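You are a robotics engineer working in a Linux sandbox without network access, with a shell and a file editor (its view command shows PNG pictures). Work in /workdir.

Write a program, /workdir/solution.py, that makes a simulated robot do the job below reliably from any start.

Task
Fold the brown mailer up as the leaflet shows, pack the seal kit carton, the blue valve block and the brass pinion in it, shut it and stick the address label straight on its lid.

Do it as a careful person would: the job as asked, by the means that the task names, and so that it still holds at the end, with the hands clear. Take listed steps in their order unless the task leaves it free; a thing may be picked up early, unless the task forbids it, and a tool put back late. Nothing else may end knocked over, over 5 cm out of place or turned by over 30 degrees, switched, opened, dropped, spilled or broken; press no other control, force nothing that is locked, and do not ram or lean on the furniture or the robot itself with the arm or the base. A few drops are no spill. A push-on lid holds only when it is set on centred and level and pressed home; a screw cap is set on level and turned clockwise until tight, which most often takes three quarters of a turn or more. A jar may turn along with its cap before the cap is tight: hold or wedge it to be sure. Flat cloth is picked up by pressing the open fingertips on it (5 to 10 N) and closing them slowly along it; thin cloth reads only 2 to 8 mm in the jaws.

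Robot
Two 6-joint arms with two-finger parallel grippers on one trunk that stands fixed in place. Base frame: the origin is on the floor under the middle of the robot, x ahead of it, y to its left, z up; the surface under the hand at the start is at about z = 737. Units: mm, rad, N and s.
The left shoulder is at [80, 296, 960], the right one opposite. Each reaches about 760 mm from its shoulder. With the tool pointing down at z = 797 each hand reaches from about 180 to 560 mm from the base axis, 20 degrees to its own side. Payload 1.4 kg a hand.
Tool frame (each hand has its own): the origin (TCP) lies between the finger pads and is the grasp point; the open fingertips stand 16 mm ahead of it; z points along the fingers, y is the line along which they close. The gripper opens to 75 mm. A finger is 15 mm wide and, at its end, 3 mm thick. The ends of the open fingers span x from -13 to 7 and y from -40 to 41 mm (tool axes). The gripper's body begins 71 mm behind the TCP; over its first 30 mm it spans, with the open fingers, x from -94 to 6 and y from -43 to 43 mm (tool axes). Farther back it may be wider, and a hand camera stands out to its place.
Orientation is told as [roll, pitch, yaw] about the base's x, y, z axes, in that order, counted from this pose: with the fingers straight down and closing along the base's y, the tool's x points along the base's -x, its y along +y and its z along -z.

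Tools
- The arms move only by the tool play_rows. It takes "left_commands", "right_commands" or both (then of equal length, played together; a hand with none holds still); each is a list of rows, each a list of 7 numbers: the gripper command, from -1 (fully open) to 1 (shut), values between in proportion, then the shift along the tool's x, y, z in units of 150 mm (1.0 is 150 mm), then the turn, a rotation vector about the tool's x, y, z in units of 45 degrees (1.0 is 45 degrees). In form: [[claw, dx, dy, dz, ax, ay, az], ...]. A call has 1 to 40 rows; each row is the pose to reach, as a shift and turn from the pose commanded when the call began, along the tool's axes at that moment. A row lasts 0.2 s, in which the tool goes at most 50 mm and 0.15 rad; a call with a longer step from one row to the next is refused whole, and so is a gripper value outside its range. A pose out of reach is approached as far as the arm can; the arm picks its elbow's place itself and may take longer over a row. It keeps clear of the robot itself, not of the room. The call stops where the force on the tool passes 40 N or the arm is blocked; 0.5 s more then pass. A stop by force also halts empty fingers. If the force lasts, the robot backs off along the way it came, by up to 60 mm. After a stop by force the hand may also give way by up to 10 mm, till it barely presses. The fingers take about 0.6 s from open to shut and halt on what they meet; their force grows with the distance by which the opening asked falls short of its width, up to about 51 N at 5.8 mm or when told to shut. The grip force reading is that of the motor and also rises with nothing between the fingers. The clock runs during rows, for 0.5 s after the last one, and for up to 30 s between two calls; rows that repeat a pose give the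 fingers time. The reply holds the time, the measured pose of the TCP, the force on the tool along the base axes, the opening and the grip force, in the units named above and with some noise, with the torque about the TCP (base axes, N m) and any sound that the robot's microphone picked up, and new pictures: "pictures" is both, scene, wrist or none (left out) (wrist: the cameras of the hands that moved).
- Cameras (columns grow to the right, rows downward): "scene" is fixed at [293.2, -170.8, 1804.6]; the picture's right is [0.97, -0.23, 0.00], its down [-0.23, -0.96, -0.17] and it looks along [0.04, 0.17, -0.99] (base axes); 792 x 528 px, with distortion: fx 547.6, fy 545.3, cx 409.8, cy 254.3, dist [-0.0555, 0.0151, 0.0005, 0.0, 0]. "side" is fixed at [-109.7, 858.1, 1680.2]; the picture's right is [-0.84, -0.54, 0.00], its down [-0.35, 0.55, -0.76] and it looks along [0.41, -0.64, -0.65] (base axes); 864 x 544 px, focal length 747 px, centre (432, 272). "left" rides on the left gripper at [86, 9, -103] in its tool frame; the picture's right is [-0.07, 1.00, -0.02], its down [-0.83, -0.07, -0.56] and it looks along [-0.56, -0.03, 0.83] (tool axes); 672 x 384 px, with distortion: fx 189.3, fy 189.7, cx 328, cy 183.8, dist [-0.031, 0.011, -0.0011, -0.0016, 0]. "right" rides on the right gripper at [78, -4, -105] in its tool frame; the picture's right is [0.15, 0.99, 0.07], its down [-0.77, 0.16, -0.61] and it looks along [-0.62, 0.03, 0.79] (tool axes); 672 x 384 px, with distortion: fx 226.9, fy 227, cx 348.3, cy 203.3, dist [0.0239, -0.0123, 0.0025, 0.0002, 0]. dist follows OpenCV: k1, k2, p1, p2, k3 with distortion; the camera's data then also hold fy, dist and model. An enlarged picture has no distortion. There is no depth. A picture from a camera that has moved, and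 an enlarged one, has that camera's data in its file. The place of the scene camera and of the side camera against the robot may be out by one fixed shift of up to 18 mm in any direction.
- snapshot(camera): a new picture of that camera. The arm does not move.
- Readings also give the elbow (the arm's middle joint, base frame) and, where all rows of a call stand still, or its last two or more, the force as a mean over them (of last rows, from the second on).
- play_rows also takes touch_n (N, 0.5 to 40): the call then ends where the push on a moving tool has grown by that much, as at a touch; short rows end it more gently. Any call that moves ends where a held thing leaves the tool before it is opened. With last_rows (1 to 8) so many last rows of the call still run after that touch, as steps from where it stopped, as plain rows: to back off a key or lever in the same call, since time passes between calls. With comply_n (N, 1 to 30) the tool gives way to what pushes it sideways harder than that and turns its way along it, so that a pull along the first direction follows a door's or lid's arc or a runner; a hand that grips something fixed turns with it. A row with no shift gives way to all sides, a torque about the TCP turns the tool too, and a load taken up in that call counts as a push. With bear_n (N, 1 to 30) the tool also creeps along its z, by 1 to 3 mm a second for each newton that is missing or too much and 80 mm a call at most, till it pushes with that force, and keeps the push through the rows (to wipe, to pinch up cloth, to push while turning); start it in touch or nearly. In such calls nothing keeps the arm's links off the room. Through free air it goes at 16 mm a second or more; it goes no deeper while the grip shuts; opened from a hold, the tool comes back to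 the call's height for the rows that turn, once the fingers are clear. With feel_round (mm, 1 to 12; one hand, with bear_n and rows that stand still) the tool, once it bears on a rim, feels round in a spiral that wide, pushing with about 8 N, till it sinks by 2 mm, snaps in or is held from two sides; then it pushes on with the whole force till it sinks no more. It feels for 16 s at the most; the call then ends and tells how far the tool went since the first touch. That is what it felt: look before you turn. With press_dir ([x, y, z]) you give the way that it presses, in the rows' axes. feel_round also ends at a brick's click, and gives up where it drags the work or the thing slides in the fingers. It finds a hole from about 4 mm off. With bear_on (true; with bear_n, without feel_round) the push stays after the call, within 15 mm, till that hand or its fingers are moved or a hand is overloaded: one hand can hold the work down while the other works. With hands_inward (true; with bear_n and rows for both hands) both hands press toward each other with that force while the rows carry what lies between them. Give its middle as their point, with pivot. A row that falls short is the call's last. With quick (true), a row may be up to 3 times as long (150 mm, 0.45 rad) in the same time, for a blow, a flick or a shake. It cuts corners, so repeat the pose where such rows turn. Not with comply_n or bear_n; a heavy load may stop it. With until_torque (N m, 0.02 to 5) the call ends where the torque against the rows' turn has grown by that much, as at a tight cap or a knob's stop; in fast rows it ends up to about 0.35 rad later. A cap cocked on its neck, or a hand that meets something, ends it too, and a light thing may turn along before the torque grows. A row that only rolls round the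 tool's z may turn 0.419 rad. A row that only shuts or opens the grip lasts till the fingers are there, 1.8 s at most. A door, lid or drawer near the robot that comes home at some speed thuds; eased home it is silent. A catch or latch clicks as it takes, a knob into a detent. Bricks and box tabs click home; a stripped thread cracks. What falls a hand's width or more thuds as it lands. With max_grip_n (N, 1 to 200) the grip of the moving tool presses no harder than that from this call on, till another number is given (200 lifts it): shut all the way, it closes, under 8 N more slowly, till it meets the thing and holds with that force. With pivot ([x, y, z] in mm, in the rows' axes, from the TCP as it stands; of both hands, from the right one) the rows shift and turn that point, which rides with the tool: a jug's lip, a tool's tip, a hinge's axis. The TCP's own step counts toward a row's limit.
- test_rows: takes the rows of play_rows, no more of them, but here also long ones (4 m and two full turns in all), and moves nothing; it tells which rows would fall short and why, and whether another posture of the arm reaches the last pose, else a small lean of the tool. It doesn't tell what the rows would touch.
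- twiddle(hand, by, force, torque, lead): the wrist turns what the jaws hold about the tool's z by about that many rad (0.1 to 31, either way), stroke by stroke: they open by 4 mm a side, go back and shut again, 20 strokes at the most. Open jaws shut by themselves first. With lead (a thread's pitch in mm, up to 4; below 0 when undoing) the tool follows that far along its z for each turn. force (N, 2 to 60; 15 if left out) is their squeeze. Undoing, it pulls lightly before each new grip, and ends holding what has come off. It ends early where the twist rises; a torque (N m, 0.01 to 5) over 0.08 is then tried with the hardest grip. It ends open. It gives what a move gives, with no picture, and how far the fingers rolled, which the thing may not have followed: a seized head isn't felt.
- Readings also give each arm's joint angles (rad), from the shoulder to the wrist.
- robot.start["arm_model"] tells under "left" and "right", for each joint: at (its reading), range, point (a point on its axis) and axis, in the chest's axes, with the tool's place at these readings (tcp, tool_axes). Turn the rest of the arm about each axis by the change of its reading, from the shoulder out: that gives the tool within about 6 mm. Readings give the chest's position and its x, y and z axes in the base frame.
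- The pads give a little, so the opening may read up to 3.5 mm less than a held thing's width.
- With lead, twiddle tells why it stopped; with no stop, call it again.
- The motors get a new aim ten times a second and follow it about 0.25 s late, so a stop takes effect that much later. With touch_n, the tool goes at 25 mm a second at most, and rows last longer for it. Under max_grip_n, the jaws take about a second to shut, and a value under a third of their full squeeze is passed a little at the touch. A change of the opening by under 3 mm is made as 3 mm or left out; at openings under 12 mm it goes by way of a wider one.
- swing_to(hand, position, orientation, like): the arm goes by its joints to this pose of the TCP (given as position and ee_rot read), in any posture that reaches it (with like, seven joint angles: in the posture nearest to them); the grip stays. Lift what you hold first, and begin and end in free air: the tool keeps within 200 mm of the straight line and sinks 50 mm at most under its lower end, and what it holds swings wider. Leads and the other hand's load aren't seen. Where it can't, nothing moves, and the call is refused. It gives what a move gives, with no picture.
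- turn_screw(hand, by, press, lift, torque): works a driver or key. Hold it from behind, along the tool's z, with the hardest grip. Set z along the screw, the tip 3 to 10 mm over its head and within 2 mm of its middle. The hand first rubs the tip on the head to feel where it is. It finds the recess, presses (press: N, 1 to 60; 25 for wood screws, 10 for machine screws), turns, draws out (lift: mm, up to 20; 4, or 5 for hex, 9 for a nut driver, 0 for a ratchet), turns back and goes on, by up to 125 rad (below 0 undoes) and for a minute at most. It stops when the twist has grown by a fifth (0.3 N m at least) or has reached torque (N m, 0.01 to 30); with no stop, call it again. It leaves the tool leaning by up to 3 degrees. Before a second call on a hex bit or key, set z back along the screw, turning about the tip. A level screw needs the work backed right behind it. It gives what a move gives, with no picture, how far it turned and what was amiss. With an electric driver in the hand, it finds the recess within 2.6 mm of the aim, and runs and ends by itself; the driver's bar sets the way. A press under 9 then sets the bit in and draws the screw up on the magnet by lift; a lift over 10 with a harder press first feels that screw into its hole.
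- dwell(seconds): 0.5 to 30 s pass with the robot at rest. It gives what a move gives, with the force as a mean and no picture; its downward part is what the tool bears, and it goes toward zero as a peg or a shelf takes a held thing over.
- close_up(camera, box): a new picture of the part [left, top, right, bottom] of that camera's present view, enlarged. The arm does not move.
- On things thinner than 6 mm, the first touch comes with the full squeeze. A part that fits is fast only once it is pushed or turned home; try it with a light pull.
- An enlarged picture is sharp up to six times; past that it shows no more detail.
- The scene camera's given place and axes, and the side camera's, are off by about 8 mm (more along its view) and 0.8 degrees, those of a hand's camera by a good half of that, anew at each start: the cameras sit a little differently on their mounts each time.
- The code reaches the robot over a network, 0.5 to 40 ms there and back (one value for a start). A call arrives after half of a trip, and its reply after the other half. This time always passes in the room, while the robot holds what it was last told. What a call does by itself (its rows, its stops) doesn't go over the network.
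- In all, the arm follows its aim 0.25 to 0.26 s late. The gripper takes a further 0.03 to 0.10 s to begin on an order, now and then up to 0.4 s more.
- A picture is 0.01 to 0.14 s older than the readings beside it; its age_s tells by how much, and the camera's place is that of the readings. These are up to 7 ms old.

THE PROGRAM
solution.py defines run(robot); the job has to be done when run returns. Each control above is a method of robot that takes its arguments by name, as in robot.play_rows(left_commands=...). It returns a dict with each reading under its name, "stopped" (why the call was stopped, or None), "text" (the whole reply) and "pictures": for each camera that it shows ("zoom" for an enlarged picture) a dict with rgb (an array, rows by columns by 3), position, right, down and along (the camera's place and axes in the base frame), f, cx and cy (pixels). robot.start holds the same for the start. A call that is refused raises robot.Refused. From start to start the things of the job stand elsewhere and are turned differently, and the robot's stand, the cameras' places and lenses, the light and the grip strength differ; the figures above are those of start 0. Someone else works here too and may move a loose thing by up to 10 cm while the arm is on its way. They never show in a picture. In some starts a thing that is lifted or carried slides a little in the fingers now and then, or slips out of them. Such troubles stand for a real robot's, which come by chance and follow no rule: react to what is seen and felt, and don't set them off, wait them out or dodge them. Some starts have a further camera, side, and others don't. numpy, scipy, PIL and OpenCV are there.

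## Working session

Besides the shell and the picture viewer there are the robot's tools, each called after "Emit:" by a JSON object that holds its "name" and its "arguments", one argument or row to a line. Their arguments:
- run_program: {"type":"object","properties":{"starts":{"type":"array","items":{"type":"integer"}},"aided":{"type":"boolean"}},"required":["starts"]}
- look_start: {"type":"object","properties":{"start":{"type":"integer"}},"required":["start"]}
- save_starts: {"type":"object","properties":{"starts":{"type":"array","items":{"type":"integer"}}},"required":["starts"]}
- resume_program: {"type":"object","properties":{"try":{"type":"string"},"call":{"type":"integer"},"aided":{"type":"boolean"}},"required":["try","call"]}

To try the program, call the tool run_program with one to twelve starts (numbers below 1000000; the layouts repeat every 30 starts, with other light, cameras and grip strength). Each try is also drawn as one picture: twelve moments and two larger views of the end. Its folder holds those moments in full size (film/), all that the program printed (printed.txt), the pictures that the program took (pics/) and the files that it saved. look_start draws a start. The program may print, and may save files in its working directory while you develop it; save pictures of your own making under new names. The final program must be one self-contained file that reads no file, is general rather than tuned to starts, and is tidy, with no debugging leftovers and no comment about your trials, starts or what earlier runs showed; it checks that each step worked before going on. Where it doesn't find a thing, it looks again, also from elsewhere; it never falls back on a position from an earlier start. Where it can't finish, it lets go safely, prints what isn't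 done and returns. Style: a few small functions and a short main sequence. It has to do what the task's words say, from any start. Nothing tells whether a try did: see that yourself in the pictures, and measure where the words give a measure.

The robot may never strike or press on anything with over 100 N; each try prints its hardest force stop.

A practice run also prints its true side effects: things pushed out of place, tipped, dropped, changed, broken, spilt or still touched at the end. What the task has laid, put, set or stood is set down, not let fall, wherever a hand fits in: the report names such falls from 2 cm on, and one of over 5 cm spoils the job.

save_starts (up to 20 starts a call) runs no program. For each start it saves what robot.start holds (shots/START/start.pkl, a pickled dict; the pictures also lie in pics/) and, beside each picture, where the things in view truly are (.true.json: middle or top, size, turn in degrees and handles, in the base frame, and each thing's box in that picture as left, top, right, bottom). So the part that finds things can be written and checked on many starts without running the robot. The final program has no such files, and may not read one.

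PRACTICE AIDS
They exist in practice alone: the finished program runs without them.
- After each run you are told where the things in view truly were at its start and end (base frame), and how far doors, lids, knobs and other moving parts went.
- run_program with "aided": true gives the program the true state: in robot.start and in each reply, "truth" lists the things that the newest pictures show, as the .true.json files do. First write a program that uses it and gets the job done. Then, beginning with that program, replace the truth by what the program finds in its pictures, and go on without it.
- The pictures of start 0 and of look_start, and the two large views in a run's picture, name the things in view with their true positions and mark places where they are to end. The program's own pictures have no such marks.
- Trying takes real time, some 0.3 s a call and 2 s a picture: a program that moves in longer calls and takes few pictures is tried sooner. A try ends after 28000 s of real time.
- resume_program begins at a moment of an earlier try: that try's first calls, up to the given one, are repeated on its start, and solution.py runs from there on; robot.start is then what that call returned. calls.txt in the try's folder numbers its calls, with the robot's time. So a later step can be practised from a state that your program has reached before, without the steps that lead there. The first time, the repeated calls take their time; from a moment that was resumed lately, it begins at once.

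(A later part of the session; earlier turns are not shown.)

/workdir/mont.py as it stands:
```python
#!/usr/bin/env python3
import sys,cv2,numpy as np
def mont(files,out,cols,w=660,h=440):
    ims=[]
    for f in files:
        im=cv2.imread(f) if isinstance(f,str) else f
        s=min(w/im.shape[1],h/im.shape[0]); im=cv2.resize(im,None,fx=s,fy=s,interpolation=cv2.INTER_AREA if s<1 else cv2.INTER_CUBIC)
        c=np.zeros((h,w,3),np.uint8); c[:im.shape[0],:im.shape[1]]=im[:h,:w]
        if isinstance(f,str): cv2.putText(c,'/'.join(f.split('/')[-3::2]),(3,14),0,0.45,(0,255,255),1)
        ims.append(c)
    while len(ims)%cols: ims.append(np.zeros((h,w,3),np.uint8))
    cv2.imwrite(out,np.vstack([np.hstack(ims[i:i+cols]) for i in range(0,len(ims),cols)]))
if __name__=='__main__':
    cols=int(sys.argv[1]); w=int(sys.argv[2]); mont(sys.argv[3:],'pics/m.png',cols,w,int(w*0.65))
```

Emit:
{"name": "run_program", "arguments": {
  "starts": [210,211,212,213,214,215,216,217,218,219,220,221]
}}

```text
start 210: the program ran to its end; ended at 792 s after 475 calls; force stops 1, the hardest at 50 N; side effects: none; picture: runs/095_start210/film.png
truly, at the start (base frame, mm): brown mailer middle [382.0, 16.0, 739.0], turned -96.0 degrees; seal kit carton middle [328.0, 345.0, 746.0], turned 45.0 degrees; brown mailer inside top [386.0, 15.0, 740.0], turned -96.0 degrees; blue valve block middle [480.0, 296.0, 745.0], turned -13.0 degrees; brass pinion middle [250.0, 260.0, 745.0], turned 61.0 degrees; address label middle [371.0, -345.0, 812.0], turned -84.0 degrees; label feeder middle [406.0, -342.0, 775.0], turned -84.0 degrees; brown mailer left front ear middle [296.0, 161.0, 739.0], turned to -0.0 degrees (shut 90.0, open 0.0); brown mailer left inner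 wall middle [407.0, 238.0, 739.0], turned to 0.0 degrees (shut 90.0, open 0.0); brown mailer left wall top middle [403.0, 199.0, 739.0], turned to 0.0 degrees (shut 90.0, open 0.0); brown mailer left outer wall middle [399.0, 160.0, 739.0], turned to 0.0 degrees (shut 90.0, open 0.0); brown mailer front wall middle [280.0, 27.0, 739.0], turned to 0.0 degrees (shut 90.0, open 0.0); brown mailer left back ear middle [499.0, 138.0, 739.0], turned to 0.0 degrees (shut 90.0, open 0.0); brown mailer right inner wall middle [357.0, -207.0, 739.0], turned to 0.0 degrees (shut 90.0, open 0.0); brown mailer right wall top middle [362.0, -168.0, 739.0], turned to 0.0 degrees (shut 90.0, open 0.0); brown mailer back wall middle [485.0, 4.0, 739.0], turned to -0.0 degrees (shut 90.0, open 0.0)
truly, at the end (base frame, mm): brown mailer middle [416.0, 74.0, 739.0], turned -81.0 degrees; seal kit carton middle [426.0, 31.0, 749.0], turned 8.0 degrees; brown mailer inside top [420.0, 74.0, 740.0], turned -81.0 degrees; blue valve block middle [411.0, 123.0, 748.0], turned 10.0 degrees; brass pinion middle [413.0, 76.0, 748.0], turned 54.0 degrees; address label middle [416.0, 70.0, 811.0], turned -81.0 degrees
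truly, parts that move: brown mailer left front ear turns from 90 (shut) to 0 (open) degrees: -0 at the start, -40.6 to 158.5 on the way, 89.6 at the end; brown mailer left inner wall turns from 90 (shut) to 0 (open) degrees: 0 at the start, -0.8 to 110.8 on the way, 92.2 at the end; brown mailer left wall top turns from 90 (shut) to 0 (open) degrees: 0 at the start, -1.2 to 90.8 on the way, 87.2 at the end; brown mailer left outer wall turns from 90 (shut) to 0 (open) degrees: 0 at the start, -5.6 to 90.1 on the way, 89.6 at the end; brown mailer front wall turns from 90 (shut) to 0 (open) degrees: 0 at the start, 0 to 150 on the way, 89.3 at the end; brown mailer left back ear turns from 90 (shut) to 0 (open) degrees: 0 at the start, 0 to 157.9 on the way, 89.6 at the end; brown mailer right inner wall turns from 90 (shut) to 0 (open) degrees: 0 at the start, -0.8 to 112 on the way, 96.6 at the end; brown mailer right wall top turns from 90 (shut) to 0 (open) degrees: 0 at the start, -1.2 to 99.3 on the way, 82.8 at the end

start 211: the program ran to its end; ended at 818 s after 500 calls; force stops 0; side effects: none; picture: runs/095_start211/film.png
truly, at the start (base frame, mm): brown mailer middle [401.0, -76.0, 737.0], turned -76.0 degrees; seal kit carton middle [638.0, 225.0, 744.0], turned 157.0 degrees; brown mailer inside top [405.0, -75.0, 739.0], turned -76.0 degrees; blue valve block middle [576.0, 176.0, 744.0], turned -9.0 degrees; brass pinion middle [431.0, 216.0, 744.0], turned -165.0 degrees; address label middle [404.0, -449.0, 811.0], turned -86.0 degrees; brown mailer right front ear middle [335.0, -231.0, 737.0], turned to -0.0 degrees (shut 90.0, open 0.0); brown mailer right outer wall middle [436.0, -217.0, 737.0], turned to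 -0.0 degrees (shut 90.0, open 0.0); brown mailer front wall middle [302.0, -100.0, 737.0], turned to 0.0 degrees (shut 90.0, open 0.0); brown mailer right wall top middle [445.0, -255.0, 737.0], turned to 0.0 degrees (shut 90.0, open 0.0); brown mailer right inner wall middle [455.0, -294.0, 737.0], turned to 0.0 degrees (shut 90.0, open 0.0); brown mailer right back ear middle [532.0, -183.0, 737.0], turned to 0.0 degrees (shut 90.0, open 0.0); brown mailer back wall middle [502.0, -51.0, 737.0], turned to -0.0 degrees (shut 90.0, open 0.0); brown mailer left front ear middle [270.0, 31.0, 737.0], turned to -0.0 degrees (shut 90.0, open 0.0); label feeder middle [439.0, -447.0, 773.0], turned -86.0 degrees; brown mailer left outer wall middle [367.0, 65.0, 737.0], turned to 0.0 degrees (shut 90.0, open 0.0)
truly, at the end (base frame, mm): brown mailer middle [463.0, -9.0, 737.0], turned -74.0 degrees; seal kit carton middle [478.0, -50.0, 747.0], turned -165.0 degrees; brown mailer inside top [467.0, -8.0, 739.0], turned -74.0 degrees; blue valve block middle [453.0, 40.0, 747.0], turned 14.0 degrees; brass pinion middle [450.0, -1.0, 747.0], turned -156.0 degrees; address label middle [463.0, -10.0, 810.0], turned -74.0 degrees
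truly, parts that move: brown mailer right front ear turns from 90 (shut) to 0 (open) degrees: -0 at the start, -27.4 to 159 on the way, 89.6 at the end; brown mailer right outer wall turns from 90 (shut) to 0 (open) degrees: -0 at the start, -5.7 to 90.2 on the way, 89.7 at the end; brown mailer front wall turns from 90 (shut) to 0 (open) degrees: 0 at the start, 0 to 146.6 on the way, 89.3 at the end; brown mailer right wall top turns from 90 (shut) to 0 (open) degrees: 0 at the start, -1.1 to 99.1 on the way, 80.4 at the end; brown mailer right inner wall turns from 90 (shut) to 0 (open) degrees: 0 at the start, -0.7 to 108.5 on the way, 99 at the end; brown mailer right back ear turns from 90 (shut) to 0 (open) degrees: 0 at the start, 0 to 155.8 on the way, 89.6 at the end; brown mailer back wall turns from 90 (shut) to 0 (open) degrees: -0 at the start, -0 to 91.1 on the way, 91 at the end; brown mailer left front ear turns from 90 (shut) to 0 (open) degrees: -0 at the start, -27.6 to 159.3 on the way, 89.6 at the end

start 212: the program ran to its end; ended at 847 s after 506 calls; force stops 1, the hardest at 40 N; side effects: none; picture: runs/095_start212/film.png
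truly, at the start (base frame, mm): brown mailer middle [339.0, 9.0, 745.0], turned -102.0 degrees; seal kit carton middle [327.0, 343.0, 751.0], turned 134.0 degrees; brown mailer inside top [343.0, 8.0, 746.0], turned -102.0 degrees; blue valve block middle [507.0, 270.0, 752.0], turned -164.0 degrees; brass pinion middle [207.0, 251.0, 752.0], turned 103.0 degrees; address label middle [368.0, -452.0, 818.0], turned -61.0 degrees; label feeder middle [398.0, -436.0, 781.0], turned -61.0 degrees; brown mailer left inner wall middle [384.0, 229.0, 745.0], turned to 0.0 degrees (shut 90.0, open 0.0); brown mailer left wall top middle [376.0, 190.0, 745.0], turned to 0.0 degrees (shut 90.0, open 0.0); brown mailer left front ear middle [266.0, 162.0, 745.0], turned to -0.0 degrees (shut 90.0, open 0.0); brown mailer left outer wall middle [368.0, 151.0, 745.0], turned to 0.0 degrees (shut 90.0, open 0.0); brown mailer right inner wall middle [294.0, -210.0, 745.0], turned to 0.0 degrees (shut 90.0, open 0.0); brown mailer left back ear middle [465.0, 121.0, 745.0], turned to 0.0 degrees (shut 90.0, open 0.0); brown mailer right wall top middle [302.0, -172.0, 745.0], turned to 0.0 degrees (shut 90.0, open 0.0); brown mailer front wall middle [238.0, 30.0, 745.0], turned to 0.0 degrees (shut 90.0, open 0.0); brown mailer right outer wall middle [310.0, -133.0, 745.0], turned to -0.0 degrees (shut 90.0, open 0.0)
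truly, at the end (base frame, mm): brown mailer middle [434.0, 45.0, 745.0], turned -75.0 degrees; seal kit carton middle [450.0, 4.0, 754.0], turned -164.0 degrees; brown mailer inside top [438.0, 47.0, 746.0], turned -75.0 degrees; blue valve block middle [424.0, 96.0, 755.0], turned -165.0 degrees; brass pinion middle [427.0, 55.0, 755.0], turned 120.0 degrees; address label middle [433.0, 41.0, 817.0], turned -74.0 degrees
truly, parts that move: brown mailer left inner wall turns from 90 (shut) to 0 (open) degrees: 0 at the start, -1 to 110.5 on the way, 98.8 at the end; brown mailer left wall top turns from 90 (shut) to 0 (open) degrees: 0 at the start, -1.4 to 92.9 on the way, 80.5 at the end; brown mailer left front ear turns from 90 (shut) to 0 (open) degrees: -0 at the start, -37.8 to 157.7 on the way, 89.6 at the end; brown mailer left outer wall turns from 90 (shut) to 0 (open) degrees: 0 at the start, -6.2 to 90.3 on the way, 89.7 at the end; brown mailer right inner wall turns from 90 (shut) to 0 (open) degrees: 0 at the start, -0.4 to 108.4 on the way, 95 at the end; brown mailer left back ear turns from 90 (shut) to 0 (open) degrees: 0 at the start, 0 to 156.6 on the way, 89.6 at the end; brown mailer right wall top turns from 90 (shut) to 0 (open) degrees: 0 at the start, -0.8 to 99.4 on the way, 84.4 at the end; brown mailer front wall turns from 90 (shut) to 0 (open) degrees: 0 at the start, 0 to 149.3 on the way, 89.4 at the end

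start 213: the program ran to its end; ended at 735 s after 445 calls; force stops 0; side effects: none; picture: runs/095_start213/film.png
truly, at the start (base frame, mm): brown mailer middle [394.0, -4.0, 733.0], turned -103.0 degrees; seal kit carton middle [384.0, 300.0, 739.0], turned 130.0 degrees; brown mailer inside top [398.0, -4.0, 734.0], turned -103.0 degrees; blue valve block middle [489.0, 300.0, 739.0], turned -113.0 degrees; brass pinion middle [561.0, 246.0, 740.0], turned -145.0 degrees; address label middle [455.0, -440.0, 806.0], turned -91.0 degrees; brown mailer right front ear middle [265.0, -112.0, 733.0], turned to -0.0 degrees (shut 90.0, open 0.0); brown mailer right outer wall middle [362.0, -145.0, 733.0], turned to -0.0 degrees (shut 90.0, open 0.0); brown mailer right wall top middle [353.0, -184.0, 733.0], turned to 0.0 degrees (shut 90.0, open 0.0); brown mailer right inner wall middle [344.0, -222.0, 733.0], turned to 0.0 degrees (shut 90.0, open 0.0); brown mailer front wall middle [294.0, 19.0, 733.0], turned to 0.0 degrees (shut 90.0, open 0.0); brown mailer right back ear middle [463.0, -158.0, 733.0], turned to 0.0 degrees (shut 90.0, open 0.0); brown mailer back wall middle [495.0, -27.0, 733.0], turned to -0.0 degrees (shut 90.0, open 0.0); brown mailer left front ear middle [325.0, 151.0, 733.0], turned to -0.0 degrees (shut 90.0, open 0.0); brown mailer left inner wall middle [444.0, 215.0, 733.0], turned to 0.0 degrees (shut 90.0, open 0.0); brown mailer left wall top middle [436.0, 177.0, 733.0], turned to 0.0 degrees (shut 90.0, open 0.0)
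truly, at the end (base frame, mm): brown mailer middle [432.0, -25.0, 733.0], turned -92.0 degrees; seal kit carton middle [425.0, -68.0, 742.0], turned 177.0 degrees; brown mailer inside top [436.0, -25.0, 734.0], turned -92.0 degrees; blue valve block middle [435.0, 23.0, 742.0], turned 177.0 degrees; brass pinion middle [426.0, -17.0, 743.0], turned -142.0 degrees; address label middle [433.0, -28.0, 805.0], turned -92.0 degrees
truly, parts that move: brown mailer right front ear turns from 90 (shut) to 0 (open) degrees: -0 at the start, -35.3 to 159.6 on the way, 89.6 at the end; brown mailer right outer wall turns from 90 (shut) to 0 (open) degrees: -0 at the start, -6.8 to 90.3 on the way, 89.7 at the end; brown mailer right wall top turns from 90 (shut) to 0 (open) degrees: 0 at the start, -1.4 to 99.6 on the way, 84.7 at the end; brown mailer right inner wall turns from 90 (shut) to 0 (open) degrees: 0 at the start, -0.9 to 108.7 on the way, 94.7 at the end; brown mailer front wall turns from 90 (shut) to 0 (open) degrees: 0 at the start, 0 to 148.8 on the way, 89.3 at the end; brown mailer right back ear turns from 90 (shut) to 0 (open) degrees: 0 at the start, 0 to 155.9 on the way, 89.6 at the end; brown mailer back wall turns from 90 (shut) to 0 (open) degrees: -0 at the start, -0 to 91.1 on the way, 91 at the end; brown mailer left front ear turns from 90 (shut) to 0 (open) degrees: -0 at the start, -35.5 to 159.5 on the way, 89.6 at the end

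start 214: the program ran to its end; ended at 770 s after 467 calls; force stops 0; side effects: none; picture: runs/095_start214/film.png
truly, at the start (base frame, mm): brown mailer middle [427.0, -112.0, 750.0], turned -112.0 degrees; seal kit carton middle [512.0, 262.0, 757.0], turned 62.0 degrees; brown mailer inside top [430.0, -114.0, 751.0], turned -112.0 degrees; blue valve block middle [604.0, 243.0, 756.0], turned -136.0 degrees; brass pinion middle [399.0, 267.0, 757.0], turned 166.0 degrees; address label middle [542.0, -454.0, 823.0], turned -140.0 degrees; brown mailer front wall middle [332.0, -73.0, 750.0], turned to 0.0 degrees (shut 90.0, open 0.0); brown mailer right front ear middle [281.0, -198.0, 750.0], turned to -0.0 degrees (shut 90.0, open 0.0); brown mailer right outer wall middle [371.0, -246.0, 750.0], turned to -0.0 degrees (shut 90.0, open 0.0); brown mailer right wall top middle [356.0, -283.0, 750.0], turned to 0.0 degrees (shut 90.0, open 0.0); brown mailer left front ear middle [384.0, 51.0, 750.0], turned to -0.0 degrees (shut 90.0, open 0.0); brown mailer right inner wall middle [341.0, -320.0, 750.0], turned to 0.0 degrees (shut 90.0, open 0.0); brown mailer left outer wall middle [482.0, 22.0, 750.0], turned to 0.0 degrees (shut 90.0, open 0.0); brown mailer back wall middle [522.0, -152.0, 750.0], turned to -0.0 degrees (shut 90.0, open 0.0); brown mailer right back ear middle [469.0, -276.0, 750.0], turned to 0.0 degrees (shut 90.0, open 0.0); brown mailer left wall top middle [497.0, 58.0, 750.0], turned to 0.0 degrees (shut 90.0, open 0.0)
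truly, at the end (base frame, mm): brown mailer middle [404.0, -4.0, 750.0], turned -85.0 degrees; seal kit carton middle [407.0, -47.0, 760.0], turned 3.0 degrees; brown mailer inside top [408.0, -3.0, 751.0], turned -85.0 degrees; blue valve block middle [399.0, 45.0, 759.0], turned -176.0 degrees; brass pinion middle [397.0, 5.0, 760.0], turned 163.0 degrees; address label middle [404.0, -5.0, 823.0], turned -85.0 degrees
truly, parts that move: brown mailer front wall turns from 90 (shut) to 0 (open) degrees: 0 at the start, 0 to 149.8 on the way, 89.3 at the end; brown mailer right front ear turns from 90 (shut) to 0 (open) degrees: -0 at the start, -39.4 to 160.1 on the way, 89.6 at the end; brown mailer right outer wall turns from 90 (shut) to 0 (open) degrees: -0 at the start, -7.6 to 90.3 on the way, 89.7 at the end; brown mailer right wall top turns from 90 (shut) to 0 (open) degrees: 0 at the start, -1.7 to 99.5 on the way, 79.9 at the end; brown mailer left front ear turns from 90 (shut) to 0 (open) degrees: -0 at the start, -39.5 to 156.1 on the way, 89.6 at the end; brown mailer right inner wall turns from 90 (shut) to 0 (open) degrees: 0 at the start, -1.2 to 104.3 on the way, 99.4 at the end; brown mailer left outer wall turns from 90 (shut) to 0 (open) degrees: 0 at the start, -6.2 to 90.3 on the way, 89.7 at the end; brown mailer back wall turns from 90 (shut) to 0 (open) degrees: -0 at the start, -0 to 91.1 on the way, 91 at the end

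start 215: the program ran to its end; ended at 812 s after 488 calls; force stops 0; side effects: none; picture: runs/095_start215/film.png
truly, at the start (base frame, mm): brown mailer middle [429.0, -20.0, 751.0], turned -115.0 degrees; seal kit carton middle [594.0, 392.0, 758.0], turned 84.0 degrees; brown mailer inside top [432.0, -22.0, 752.0], turned -115.0 degrees; blue valve block middle [403.0, 329.0, 757.0], turned -179.0 degrees; brass pinion middle [459.0, 436.0, 758.0], turned 16.0 degrees; address label middle [471.0, -389.0, 824.0], turned -78.0 degrees; label feeder middle [505.0, -381.0, 787.0], turned -78.0 degrees; brown mailer right inner wall middle [335.0, -224.0, 751.0], turned to 0.0 degrees (shut 90.0, open 0.0); brown mailer right wall top middle [351.0, -188.0, 751.0], turned to 0.0 degrees (shut 90.0, open 0.0); brown mailer right outer wall middle [368.0, -152.0, 751.0], turned to 0.0 degrees (shut 90.0, open 0.0); brown mailer right back ear middle [465.0, -186.0, 751.0], turned to 0.0 degrees (shut 90.0, open 0.0); brown mailer right front ear middle [280.0, -101.0, 751.0], turned to -0.0 degrees (shut 90.0, open 0.0); brown mailer right lid wing middle [563.0, -219.0, 751.0], turned to 0.0 degrees (shut 90.0, open 0.0)
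truly, at the end (base frame, mm): brown mailer middle [432.0, 16.0, 751.0], turned -74.0 degrees; seal kit carton middle [446.0, -25.0, 761.0], turned 15.0 degrees; brown mailer inside top [436.0, 17.0, 752.0], turned -74.0 degrees; blue valve block middle [419.0, 67.0, 760.0], turned -164.0 degrees; brass pinion middle [418.0, 28.0, 761.0], turned 11.0 degrees; address label middle [434.0, 12.0, 824.0], turned -73.0 degrees
truly, parts that move: brown mailer right inner wall turns from 90 (shut) to 0 (open) degrees: 0 at the start, -1.2 to 105.2 on the way, 99.1 at the end; brown mailer right wall top turns from 90 (shut) to 0 (open) degrees: 0 at the start, -1.7 to 98.7 on the way, 80.3 at the end; brown mailer right outer wall turns from 90 (shut) to 0 (open) degrees: 0 at the start, -7.2 to 90.3 on the way, 89.7 at the end; brown mailer right back ear turns from 90 (shut) to 0 (open) degrees: 0 at the start, 0 to 156.2 on the way, 89.6 at the end; brown mailer right front ear turns from 90 (shut) to 0 (open) degrees: -0 at the start, -32.7 to 158.3 on the way, 89.6 at the end; brown mailer right lid wing turns from 90 (shut) to 0 (open) degrees: 0 at the start, 0 to 172 on the way, 103.1 at the end; brown mailer left front ear turns from 90 (shut) to 0 (open) degrees: -0 at the start, -33.1 to 157.3 on the way, 89.6 at the end; brown mailer left wall top turns from 90 (shut) to 0 (open) degrees: 0 at the start, -0.8 to 92.2 on the way, 80.2 at the end

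start 216: the program ran to its end; ended at 869 s after 520 calls; force stops 0; side effects: none; picture: runs/095_start216/film.png
truly, at the start (base frame, mm): brown mailer middle [317.0, 80.0, 739.0], turned -114.0 degrees; seal kit carton middle [450.0, 458.0, 746.0], turned 51.0 degrees; brown mailer inside top [321.0, 78.0, 741.0], turned -114.0 degrees; blue valve block middle [573.0, 240.0, 746.0], turned 172.0 degrees; brass pinion middle [368.0, 377.0, 746.0], turned -91.0 degrees; address label middle [246.0, -403.0, 813.0], turned -108.0 degrees; brown mailer right outer wall middle [258.0, -52.0, 739.0], turned to -0.0 degrees (shut 90.0, open 0.0); brown mailer right wall top middle [241.0, -89.0, 739.0], turned to 0.0 degrees (shut 90.0, open 0.0); brown mailer left inner wall middle [409.0, 284.0, 739.0], turned to 0.0 degrees (shut 90.0, open 0.0); brown mailer left wall top middle [393.0, 248.0, 739.0], turned to 0.0 degrees (shut 90.0, open 0.0); brown mailer right back ear middle [354.0, -85.0, 739.0], turned to 0.0 degrees (shut 90.0, open 0.0); brown mailer right inner wall middle [225.0, -124.0, 739.0], turned to 0.0 degrees (shut 90.0, open 0.0); brown mailer left front ear middle [280.0, 245.0, 739.0], turned to -0.0 degrees (shut 90.0, open 0.0); brown mailer right front ear middle [169.0, -1.0, 739.0], turned to -0.0 degrees (shut 90.0, open 0.0); brown mailer left outer wall middle [377.0, 212.0, 739.0], turned to 0.0 degrees (shut 90.0, open 0.0); brown mailer back wall middle [411.0, 37.0, 739.0], turned to -0.0 degrees (shut 90.0, open 0.0)
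truly, at the end (base frame, mm): brown mailer middle [425.0, 13.0, 739.0], turned -85.0 degrees; seal kit carton middle [433.0, -29.0, 749.0], turned 5.0 degrees; blue valve block middle [422.0, 62.0, 749.0], turned -175.0 degrees; brass pinion middle [420.0, 20.0, 749.0], turned -128.0 degrees; address label middle [426.0, 10.0, 812.0], turned -86.0 degrees; label feeder middle [308.0, -414.0, 775.0], turned -122.0 degrees
truly, parts that move: brown mailer right outer wall turns from 90 (shut) to 0 (open) degrees: -0 at the start, -6.1 to 90.3 on the way, 89.7 at the end; brown mailer right wall top turns from 90 (shut) to 0 (open) degrees: 0 at the start, -1.2 to 99.3 on the way, 81 at the end; brown mailer left inner wall turns from 90 (shut) to 0 (open) degrees: 0 at the start, -1 to 112.3 on the way, 96.2 at the end; brown mailer left wall top turns from 90 (shut) to 0 (open) degrees: 0 at the start, -1.4 to 87.1 on the way, 83.2 at the end; brown mailer right back ear turns from 90 (shut) to 0 (open) degrees: 0 at the start, 0 to 157.2 on the way, 89.6 at the end; brown mailer right inner wall turns from 90 (shut) to 0 (open) degrees: 0 at the start, -0.8 to 108.4 on the way, 98.4 at the end; brown mailer left front ear turns from 90 (shut) to 0 (open) degrees: -0 at the start, -38.3 to 158.9 on the way, 89.6 at the end; brown mailer right front ear turns from 90 (shut) to 0 (open) degrees: -0 at the start, -38.1 to 157.5 on the way, 89.6 at the end

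start 217: the program ran to its end; ended at 122 s after 67 calls; force stops 0; side effects: none; picture: runs/095_start217/film.png
truly, at the start (base frame, mm): brown mailer middle [370.0, -35.0, 734.0], turned -100.0 degrees; seal kit carton middle [682.0, 190.0, 741.0], turned -86.0 degrees; brown mailer inside top [374.0, -36.0, 736.0], turned -100.0 degrees; blue valve block middle [361.0, 331.0, 740.0], turned 4.0 degrees; brass pinion middle [291.0, 307.0, 741.0], turned 102.0 degrees; address label middle [365.0, -475.0, 808.0], turned -114.0 degrees; brown mailer left inner wall middle [408.0, 186.0, 734.0], turned to 0.0 degrees (shut 90.0, open 0.0); brown mailer left wall top middle [402.0, 147.0, 734.0], turned to 0.0 degrees (shut 90.0, open 0.0); brown mailer front wall middle [269.0, -17.0, 734.0], turned to 0.0 degrees (shut 90.0, open 0.0); brown mailer left outer wall middle [395.0, 108.0, 734.0], turned to 0.0 degrees (shut 90.0, open 0.0); brown mailer left front ear middle [293.0, 115.0, 734.0], turned to -0.0 degrees (shut 90.0, open 0.0); brown mailer right outer wall middle [345.0, -178.0, 734.0], turned to -0.0 degrees (shut 90.0, open 0.0); brown mailer right front ear middle [246.0, -151.0, 734.0], turned to -0.0 degrees (shut 90.0, open 0.0); brown mailer right wall top middle [338.0, -217.0, 734.0], turned to 0.0 degrees (shut 90.0, open 0.0); brown mailer back wall middle [471.0, -53.0, 734.0], turned to -0.0 degrees (shut 90.0, open 0.0); brown mailer right back ear middle [447.0, -186.0, 734.0], turned to 0.0 degrees (shut 90.0, open 0.0)
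truly, at the end (base frame, mm): brown mailer middle [370.0, -35.0, 734.0], turned -100.0 degrees; seal kit carton middle [682.0, 190.0, 741.0], turned -86.0 degrees; brown mailer inside top [374.0, -36.0, 736.0], turned -100.0 degrees; blue valve block middle [361.0, 331.0, 740.0], turned 4.0 degrees; brass pinion middle [224.0, 245.0, 741.0], turned 100.0 degrees; address label middle [365.0, -475.0, 808.0], turned -114.0 degrees; label feeder middle [397.0, -489.0, 770.0], turned -114.0 degrees
truly, parts that move: brown mailer left inner wall turns from 90 (shut) to 0 (open) degrees: 0 at the start, 0 to 0 on the way, 0 at the end; brown mailer left wall top turns from 90 (shut) to 0 (open) degrees: 0 at the start, 0 to 0 on the way, 0 at the end; brown mailer front wall turns from 90 (shut) to 0 (open) degrees: 0 at the start, 0 to 0 on the way, 0 at the end; brown mailer left outer wall turns from 90 (shut) to 0 (open) degrees: 0 at the start, 0 to 0 on the way, 0 at the end; brown mailer left front ear turns from 90 (shut) to 0 (open) degrees: -0 at the start, -0 to -0 on the way, -0 at the end; brown mailer right outer wall turns from 90 (shut) to 0 (open) degrees: -0 at the start, -0 to -0 on the way, -0 at the end; brown mailer right front ear turns from 90 (shut) to 0 (open) degrees: -0 at the start, -0 to -0 on the way, -0 at the end; brown mailer right wall top turns from 90 (shut) to 0 (open) degrees: 0 at the start, 0 to 0 on the way, 0 at the end
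Stopped: it found no way there; nothing moved. Not done: lay the blank out, raise the front wall, bend the front wall, fold the left front ear, fold the right front ear, fold the right back ear, fold the left back ear, roll the left wall, roll the right wall, pack the carton, pack the block, pack the pinion, shut the lid, stick the label on, rub the label down, check the label.

start 218: the program ran to its end; ended at 690 s after 373 calls; force stops 0; side effects: sp seals on the floor; sp seals was dropped, not set down; picture: runs/095_start218/film.png
truly, at the start (base frame, mm): brown mailer middle [347.0, 216.0, 741.0], turned -86.0 degrees; seal kit carton middle [601.0, 447.0, 747.0], turned 86.0 degrees; brown mailer inside top [351.0, 216.0, 742.0], turned -86.0 degrees; blue valve block middle [457.0, 568.0, 747.0], turned -110.0 degrees; brass pinion middle [258.0, 573.0, 747.0], turned 55.0 degrees; address label middle [633.0, -50.0, 814.0], turned -107.0 degrees; brown mailer right front ear middle [255.0, 73.0, 741.0], turned to -0.0 degrees (shut 90.0, open 0.0); brown mailer left outer wall middle [336.0, 360.0, 741.0], turned to 0.0 degrees (shut 90.0, open 0.0); brown mailer left front ear middle [235.0, 343.0, 741.0], turned to -0.0 degrees (shut 90.0, open 0.0); brown mailer left wall top middle [333.0, 400.0, 741.0], turned to 0.0 degrees (shut 90.0, open 0.0); brown mailer right outer wall middle [357.0, 71.0, 741.0], turned to -0.0 degrees (shut 90.0, open 0.0); brown mailer right wall top middle [360.0, 31.0, 741.0], turned to 0.0 degrees (shut 90.0, open 0.0); brown mailer left inner wall middle [330.0, 439.0, 741.0], turned to 0.0 degrees (shut 90.0, open 0.0); brown mailer right inner wall middle [363.0, -8.0, 741.0],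 turned to 0.0 degrees (shut 90.0, open 0.0); brown mailer front wall middle [244.0, 208.0, 741.0], turned to 0.0 degrees (shut 90.0, open 0.0); brown mailer left back ear middle [438.0, 358.0, 741.0], turned to 0.0 degrees (shut 90.0, open 0.0)
truly, at the end (base frame, mm): brown mailer middle [416.0, 9.0, 741.0], turned -90.0 degrees; seal kit carton middle [85.0, 1025.0, 7.0], turned 177.0 degrees; brown mailer inside top [420.0, 9.0, 742.0], turned -90.0 degrees; blue valve block middle [457.0, 568.0, 747.0], turned -110.0 degrees; brass pinion middle [258.0, 573.0, 747.0], turned 55.0 degrees; address label middle [633.0, -50.0, 814.0], turned -107.0 degrees
truly, parts that move: brown mailer right front ear turns from 90 (shut) to 0 (open) degrees: -0 at the start, -19.1 to 156.7 on the way, 89.6 at the end; brown mailer left outer wall turns from 90 (shut) to 0 (open) degrees: 0 at the start, -7.6 to 90.3 on the way, 89.7 at the end; brown mailer left front ear turns from 90 (shut) to 0 (open) degrees: -0 at the start, -17.5 to 159.1 on the way, 89.6 at the end; brown mailer left wall top turns from 90 (shut) to 0 (open) degrees: 0 at the start, -2.2 to 93.1 on the way, 80.6 at the end; brown mailer right outer wall turns from 90 (shut) to 0 (open) degrees: -0 at the start, -5.9 to 90.3 on the way, 89.7 at the end; brown mailer right wall top turns from 90 (shut) to 0 (open) degrees: 0 at the start, -1.3 to 99.4 on the way, 79.6 at the end; brown mailer left inner wall turns from 90 (shut) to 0 (open) degrees: 0 at the start, -1.7 to 110.1 on the way, 98.8 at the end; brown mailer right inner wall turns from 90 (shut) to 0 (open) degrees: 0 at the start, -0.8 to 108.5 on the way, 99.7 at the end
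Stopped: the carton is not to be seen. Not done: pack the carton, pack the block, pack the pinion, shut the lid, stick the label on, rub the label down, check the label.

start 219: the program ran to its end; ended at 749 s after 448 calls; force stops 0; side effects: none; picture: runs/095_start219/film.png
truly, at the start (base frame, mm): brown mailer middle [391.0, 168.0, 736.0], turned -84.0 degrees; seal kit carton middle [582.0, 532.0, 742.0], turned 62.0 degrees; brown mailer inside top [395.0, 168.0, 737.0], turned -84.0 degrees; blue valve block middle [465.0, 682.0, 742.0], turned -157.0 degrees; brass pinion middle [289.0, 579.0, 742.0], turned 176.0 degrees; address label middle [687.0, -192.0, 809.0], turned -45.0 degrees; brown mailer right front ear middle [304.0, 23.0, 736.0], turned to -0.0 degrees (shut 90.0, open 0.0); brown mailer front wall middle [289.0, 157.0, 736.0], turned to 0.0 degrees (shut 90.0, open 0.0); brown mailer right outer wall middle [406.0, 24.0, 736.0], turned to -0.0 degrees (shut 90.0, open 0.0); brown mailer right wall top middle [410.0, -16.0, 736.0], turned to 0.0 degrees (shut 90.0, open 0.0); brown mailer left inner wall middle [368.0, 391.0, 736.0], turned to 0.0 degrees (shut 90.0, open 0.0); brown mailer left wall top middle [372.0, 352.0, 736.0], turned to 0.0 degrees (shut 90.0, open 0.0); brown mailer right inner wall middle [414.0, -55.0, 736.0], turned to 0.0 degrees (shut 90.0, open 0.0); brown mailer left front ear middle [276.0, 292.0, 736.0], turned to -0.0 degrees (shut 90.0, open 0.0); brown mailer left outer wall middle [376.0, 312.0, 736.0], turned to 0.0 degrees (shut 90.0, open 0.0); brown mailer left back ear middle [478.0, 313.0, 736.0], turned to 0.0 degrees (shut 90.0, open 0.0)
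truly, at the end (base frame, mm): brown mailer middle [450.0, -49.0, 736.0], turned -80.0 degrees; seal kit carton middle [463.0, -92.0, 745.0], turned 8.0 degrees; brown mailer inside top [454.0, -49.0, 737.0], turned -80.0 degrees; blue valve block middle [443.0, 1.0, 745.0], turned -171.0 degrees; brass pinion middle [431.0, -36.0, 745.0], turned 116.0 degrees; address label middle [449.0, -52.0, 808.0], turned -80.0 degrees
truly, parts that move: brown mailer right front ear turns from 90 (shut) to 0 (open) degrees: -0 at the start, -26.5 to 157.7 on the way, 89.6 at the end; brown mailer front wall turns from 90 (shut) to 0 (open) degrees: 0 at the start, 0 to 146.2 on the way, 89.3 at the end; brown mailer right outer wall turns from 90 (shut) to 0 (open) degrees: -0 at the start, -5.8 to 90.2 on the way, 89.7 at the end; brown mailer right wall top turns from 90 (shut) to 0 (open) degrees: 0 at the start, -1.2 to 99.3 on the way, 80.7 at the end; brown mailer left inner wall turns from 90 (shut) to 0 (open) degrees: 0 at the start, -0.9 to 109.3 on the way, 98.1 at the end; brown mailer left wall top turns from 90 (shut) to 0 (open) degrees: 0 at the start, -1.4 to 94.1 on the way, 81.3 at the end; brown mailer right inner wall turns from 90 (shut) to 0 (open) degrees: 0 at the start, -0.8 to 107.8 on the way, 98.7 at the end; brown mailer left front ear turns from 90 (shut) to 0 (open) degrees: -0 at the start, -27 to 158 on the way, 89.6 at the end

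start 220: the program ran to its end; ended at 741 s after 452 calls; force stops 0; side effects: none; picture: runs/095_start220/film.png
truly, at the start (base frame, mm): brown mailer middle [453.0, -72.0, 740.0], turned -48.0 degrees; seal kit carton middle [427.0, 340.0, 747.0], turned -157.0 degrees; brown mailer inside top [456.0, -69.0, 742.0], turned -48.0 degrees; blue valve block middle [569.0, 304.0, 747.0], turned 10.0 degrees; brass pinion middle [317.0, 202.0, 747.0], turned 152.0 degrees; address label middle [619.0, -384.0, 814.0], turned -73.0 degrees; brown mailer left inner wall middle [304.0, 96.0, 740.0], turned to 0.0 degrees (shut 90.0, open 0.0); brown mailer left wall top middle [330.0, 66.0, 740.0], turned to 0.0 degrees (shut 90.0, open 0.0); brown mailer left outer wall middle [357.0, 37.0, 740.0], turned to 0.0 degrees (shut 90.0, open 0.0); brown mailer left back ear middle [439.0, 97.0, 740.0], turned to 0.0 degrees (shut 90.0, open 0.0); brown mailer left front ear middle [288.0, -38.0, 740.0], turned to -0.0 degrees (shut 90.0, open 0.0); brown mailer left lid wing middle [524.0, 158.0, 740.0], turned to 0.0 degrees (shut 90.0, open 0.0); brown mailer back wall middle [530.0, -3.0, 740.0], turned to -0.0 degrees (shut 90.0, open 0.0); brown mailer right front ear middle [467.0, -240.0, 740.0], turned to -0.0 degrees (shut 90.0, open 0.0); brown mailer front wall middle [377.0, -140.0, 740.0], turned to 0.0 degrees (shut 90.0, open 0.0); brown mailer lid middle [606.0, 64.0, 740.0], turned to -0.0 degrees (shut 90.0, open 0.0)
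truly, at the end (base frame, mm): brown mailer middle [408.0, -2.0, 740.0], turned -82.0 degrees; seal kit carton middle [415.0, -44.0, 750.0], turned -171.0 degrees; brown mailer inside top [412.0, -1.0, 742.0], turned -82.0 degrees; blue valve block middle [398.0, 49.0, 750.0], turned 9.0 degrees; brass pinion middle [405.0, 7.0, 750.0], turned -117.0 degrees; address label middle [411.0, -4.0, 813.0], turned -81.0 degrees
truly, parts that move: brown mailer left inner wall turns from 90 (shut) to 0 (open) degrees: 0 at the start, -0.6 to 106.3 on the way, 97.3 at the end; brown mailer left wall top turns from 90 (shut) to 0 (open) degrees: 0 at the start, -1 to 98.4 on the way, 82.1 at the end; brown mailer left outer wall turns from 90 (shut) to 0 (open) degrees: 0 at the start, -5.1 to 90 on the way, 89.7 at the end; brown mailer left back ear turns from 90 (shut) to 0 (open) degrees: 0 at the start, 0 to 155.1 on the way, 89.6 at the end; brown mailer left front ear turns from 90 (shut) to 0 (open) degrees: -0 at the start, -35.8 to 158.7 on the way, 89.6 at the end; brown mailer left lid wing turns from 90 (shut) to 0 (open) degrees: 0 at the start, 0 to 172 on the way, 103.2 at the end; brown mailer back wall turns from 90 (shut) to 0 (open) degrees: -0 at the start, -0.1 to 91.1 on the way, 91 at the end; brown mailer right front ear turns from 90 (shut) to 0 (open) degrees: -0 at the start, -36.9 to 156.3 on the way, 89.6 at the end

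start 221: the program ran to its end; ended at 772 s after 464 calls; force stops 0; side effects: none; picture: runs/095_start221/film.png
truly, at the start (base frame, mm): brown mailer middle [410.0, 33.0, 736.0], turned -107.0 degrees; seal kit carton middle [727.0, 216.0, 743.0], turned 135.0 degrees; brown mailer inside top [414.0, 32.0, 738.0], turned -107.0 degrees; blue valve block middle [365.0, 266.0, 743.0], turned -28.0 degrees; brass pinion middle [548.0, 351.0, 743.0], turned 35.0 degrees; address label middle [557.0, -424.0, 810.0], turned -86.0 degrees; brown mailer left front ear middle [353.0, 192.0, 736.0], turned to -0.0 degrees (shut 90.0, open 0.0); brown mailer left outer wall middle [453.0, 171.0, 736.0], turned to 0.0 degrees (shut 90.0, open 0.0); brown mailer left wall top middle [465.0, 210.0, 736.0], turned to 0.0 degrees (shut 90.0, open 0.0); brown mailer left inner wall middle [477.0, 247.0, 736.0], turned to 0.0 degrees (shut 90.0, open 0.0); brown mailer front wall middle [312.0, 63.0, 736.0], turned to 0.0 degrees (shut 90.0, open 0.0); brown mailer right front ear middle [273.0, -66.0, 736.0], turned to -0.0 degrees (shut 90.0, open 0.0); brown mailer right outer wall middle [367.0, -106.0, 736.0], turned to -0.0 degrees (shut 90.0, open 0.0); brown mailer right wall top middle [355.0, -144.0, 736.0], turned to 0.0 degrees (shut 90.0, open 0.0); brown mailer right inner wall middle [344.0, -181.0, 736.0], turned to 0.0 degrees (shut 90.0, open 0.0); brown mailer left back ear middle [547.0, 132.0, 736.0], turned to 0.0 degrees (shut 90.0, open 0.0)
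truly, at the end (base frame, mm): brown mailer middle [440.0, -2.0, 736.0], turned -84.0 degrees; seal kit carton middle [450.0, -48.0, 746.0], turned -175.0 degrees; brown mailer inside top [444.0, -2.0, 738.0], turned -84.0 degrees; blue valve block middle [441.0, 49.0, 746.0], turned 5.0 degrees; brass pinion middle [438.0, 0.0, 746.0], turned -16.0 degrees; address label middle [440.0, -15.0, 809.0], turned -84.0 degrees
truly, parts that move: brown mailer left front ear turns from 90 (shut) to 0 (open) degrees: -0 at the start, -31.7 to 156.7 on the way, 89.6 at the end; brown mailer left outer wall turns from 90 (shut) to 0 (open) degrees: 0 at the start, -5.3 to 90.3 on the way, 89.7 at the end; brown mailer left wall top turns from 90 (shut) to 0 (open) degrees: 0 at the start, -1.3 to 98.1 on the way, 83.2 at the end; brown mailer left inner wall turns from 90 (shut) to 0 (open) degrees: 0 at the start, -0.8 to 103.1 on the way, 96.2 at the end; brown mailer front wall turns from 90 (shut) to 0 (open) degrees: 0 at the start, 0 to 148.2 on the way, 89.3 at the end; brown mailer right front ear turns from 90 (shut) to 0 (open) degrees: -0 at the start, -31.4 to 157.2 on the way, 89.6 at the end; brown mailer right outer wall turns from 90 (shut) to 0 (open) degrees: -0 at the start, -5.7 to 90.3 on the way, 89.7 at the end; brown mailer right wall top turns from 90 (shut) to 0 (open) degrees: 0 at the start, -1 to 98.8 on the way, 80.5 at the end
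```

```bash
cd /workdir && cp -r src old/src_095; tail -32 runs/095_start217/calls.txt | tr '\n' ';'; echo; ls runs/095_start217/pics | grep png | tail -14 | tr '\n' ' '; echo; sed -n 265,345p runs/095_start218/calls.txt | tr '\n' ';'; echo; ls runs/095_start218/pics | grep png | tail -34 | tr '\n' ' '; ls runs/095_start218/film
```

```text
30 25.6 s snapshot;31 27.8 s swing_to;32 27.8 s close_up;33 31.2 s snapshot;34 35.6 s close_up;35 36.0 s snapshot;36 40.9 s snapshot;37 45.5 s snapshot;38 49.5 s snapshot;39 81.4 s swing_to;40 82.5 s play_rows;41 83.2 s play_rows;42 83.2 s snapshot;43 85.2 s play_rows;44 89.7 s play_rows;45 92.2 s play_rows;46 93.3 s play_rows;47 94.1 s play_rows;48 96.0 s swing_to;49 96.0 s snapshot;50 102.1 s swing_to;51 104.7 s play_rows;52 105.4 s play_rows;53 107.1 s swing_to;54 109.4 s swing_to;55 112.0 s play_rows;56 112.7 s play_rows;57 114.3 s swing_to;58 116.6 s swing_to;59 119.2 s play_rows;60 119.9 s play_rows;61 121.6 s swing_to;
025_right.png 027_right.png 029_right.png 031_right.png 033_right.png 036_zoom.png 037_scene.png 038_zoom.png 039_scene.png 040_scene.png 041_scene.png 042_scene.png 047_left.png 056_scene.png 
265 475.0 s play_rows;266 478.8 s play_rows;267 482.5 s play_rows;268 482.6 s close_up;269 482.8 s close_up;270 484.6 s swing_to;271 486.9 s swing_to;272 489.0 s swing_to;273 493.5 s play_rows;274 497.4 s play_rows;275 498.2 s play_rows;276 501.9 s play_rows;277 502.0 s close_up;278 504.1 s swing_to;279 504.2 s snapshot;280 504.7 s close_up;281 507.2 s swing_to;282 511.9 s play_rows;283 512.7 s play_rows;284 514.5 s swing_to;285 515.7 s play_rows;286 518.0 s play_rows;287 519.0 s play_rows;288 520.7 s play_rows;289 521.6 s play_rows;290 526.9 s play_rows;291 532.1 s play_rows;292 533.7 s play_rows;293 537.6 s play_rows;294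 538.6 s play_rows;295 542.5 s play_rows;296 546.1 s play_rows;297 546.1 s close_up;298 548.3 s swing_to;299 550.2 s swing_to;300 550.2 s snapshot;301 550.6 s close_up;302 550.9 s close_up;303 552.9 s swing_to;304 554.1 s play_rows;305 555.2 s play_rows;306 555.2 s snapshot;307 557.2 s play_rows;308 561.1 s play_rows;309 562.0 s play_rows;310 566.4 s play_rows;311 566.5 s close_up;312 567.9 s play_rows;313 569.9 s swing_to;314 570.0 s snapshot;315 570.3 s close_up;316 572.4 s play_rows;317 573.2 s play_rows;318 576.3 s play_rows;319 577.1 s play_rows;320 578.1 s swing_to;321 578.2 s close_up;322 580.2 s swing_to;323 581.3 s play_rows;324 582.3 s play_rows;325 582.3 s snapshot;326 584.0 s play_rows;327 585.8 s swing_to;328 585.8 s snapshot;329 591.8 s swing_to;330 591.8 s snapshot;331 597.8 s swing_to;332 599.2 s swing_to;333 599.2 s snapshot;334 604.9 s swing_to;335 606.6 s swing_to;336 607.7 s swing_to;337 607.7 s snapshot;338 613.4 s swing_to;339 613.5 s close_up;340 615.5 s swing_to;341 616.6 s play_rows;342 617.3 s play_rows;343 617.4 s snapshot;344 619.2 s play_rows;345 621.0 s swing_to;
241_zoom.png 258_zoom.png 259_zoom.png 268_zoom.png 276_zoom.png 303_zoom.png 304_zoom.png 313_zoom.png 315_scene.png 316_zoom.png 334_zoom.png 337_scene.png 338_zoom.png 339_zoom.png 343_left.png 348_zoom.png 351_scene.png 352_zoom.png 358_zoom.png 362_left.png 365_scene.png 367_left.png 370_left.png 375_right.png 377_zoom.png 382_left.png 385_scene.png 387_left.png 390_left.png 393_right.png 403_scene.png 405_left.png 408_left.png 411_right.png 00_0s.png
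01_32s.png
02_54s.png
03_109s.png
04_152s.png
05_190s.png
06_268s.png
07_340s.png
08_474s.png
09_586s.png
10_621s.png
11_690s.png
```

View /workdir/runs/095_start218/film.png

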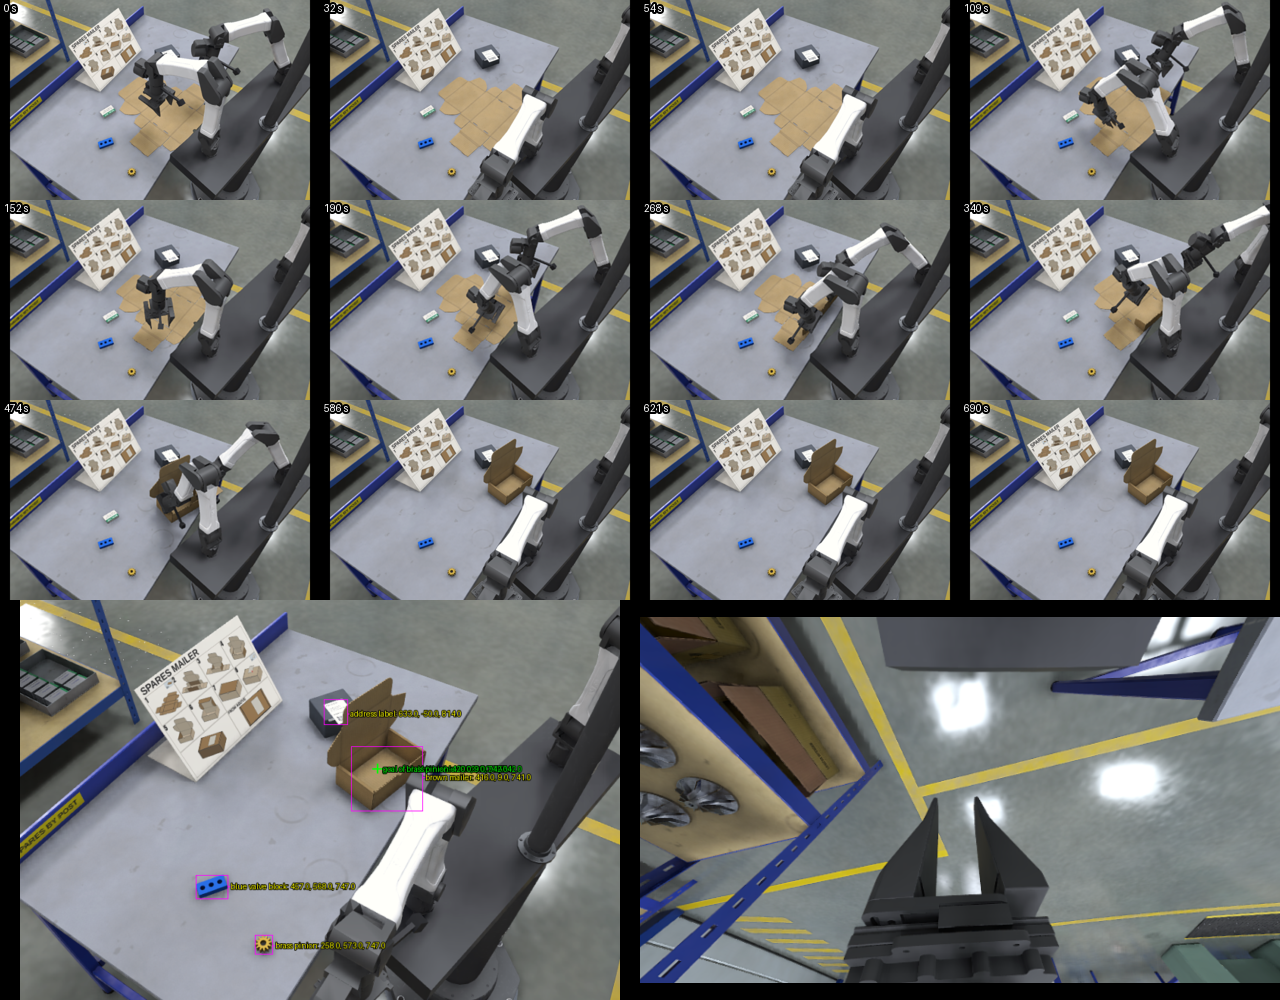

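```bash
cd /workdir && R=runs/095_start218/pics; ./mont.py 3 600 $R/338_zoom.png $R/339_zoom.png $R/348_zoom.png $R/351_scene.png $R/352_zoom.png $R/358_zoom.png $R/334_zoom.png runs/095_start217/pics/047_left.png runs/095_start217/pics/056_scene.png
```

```text
(no output)
```

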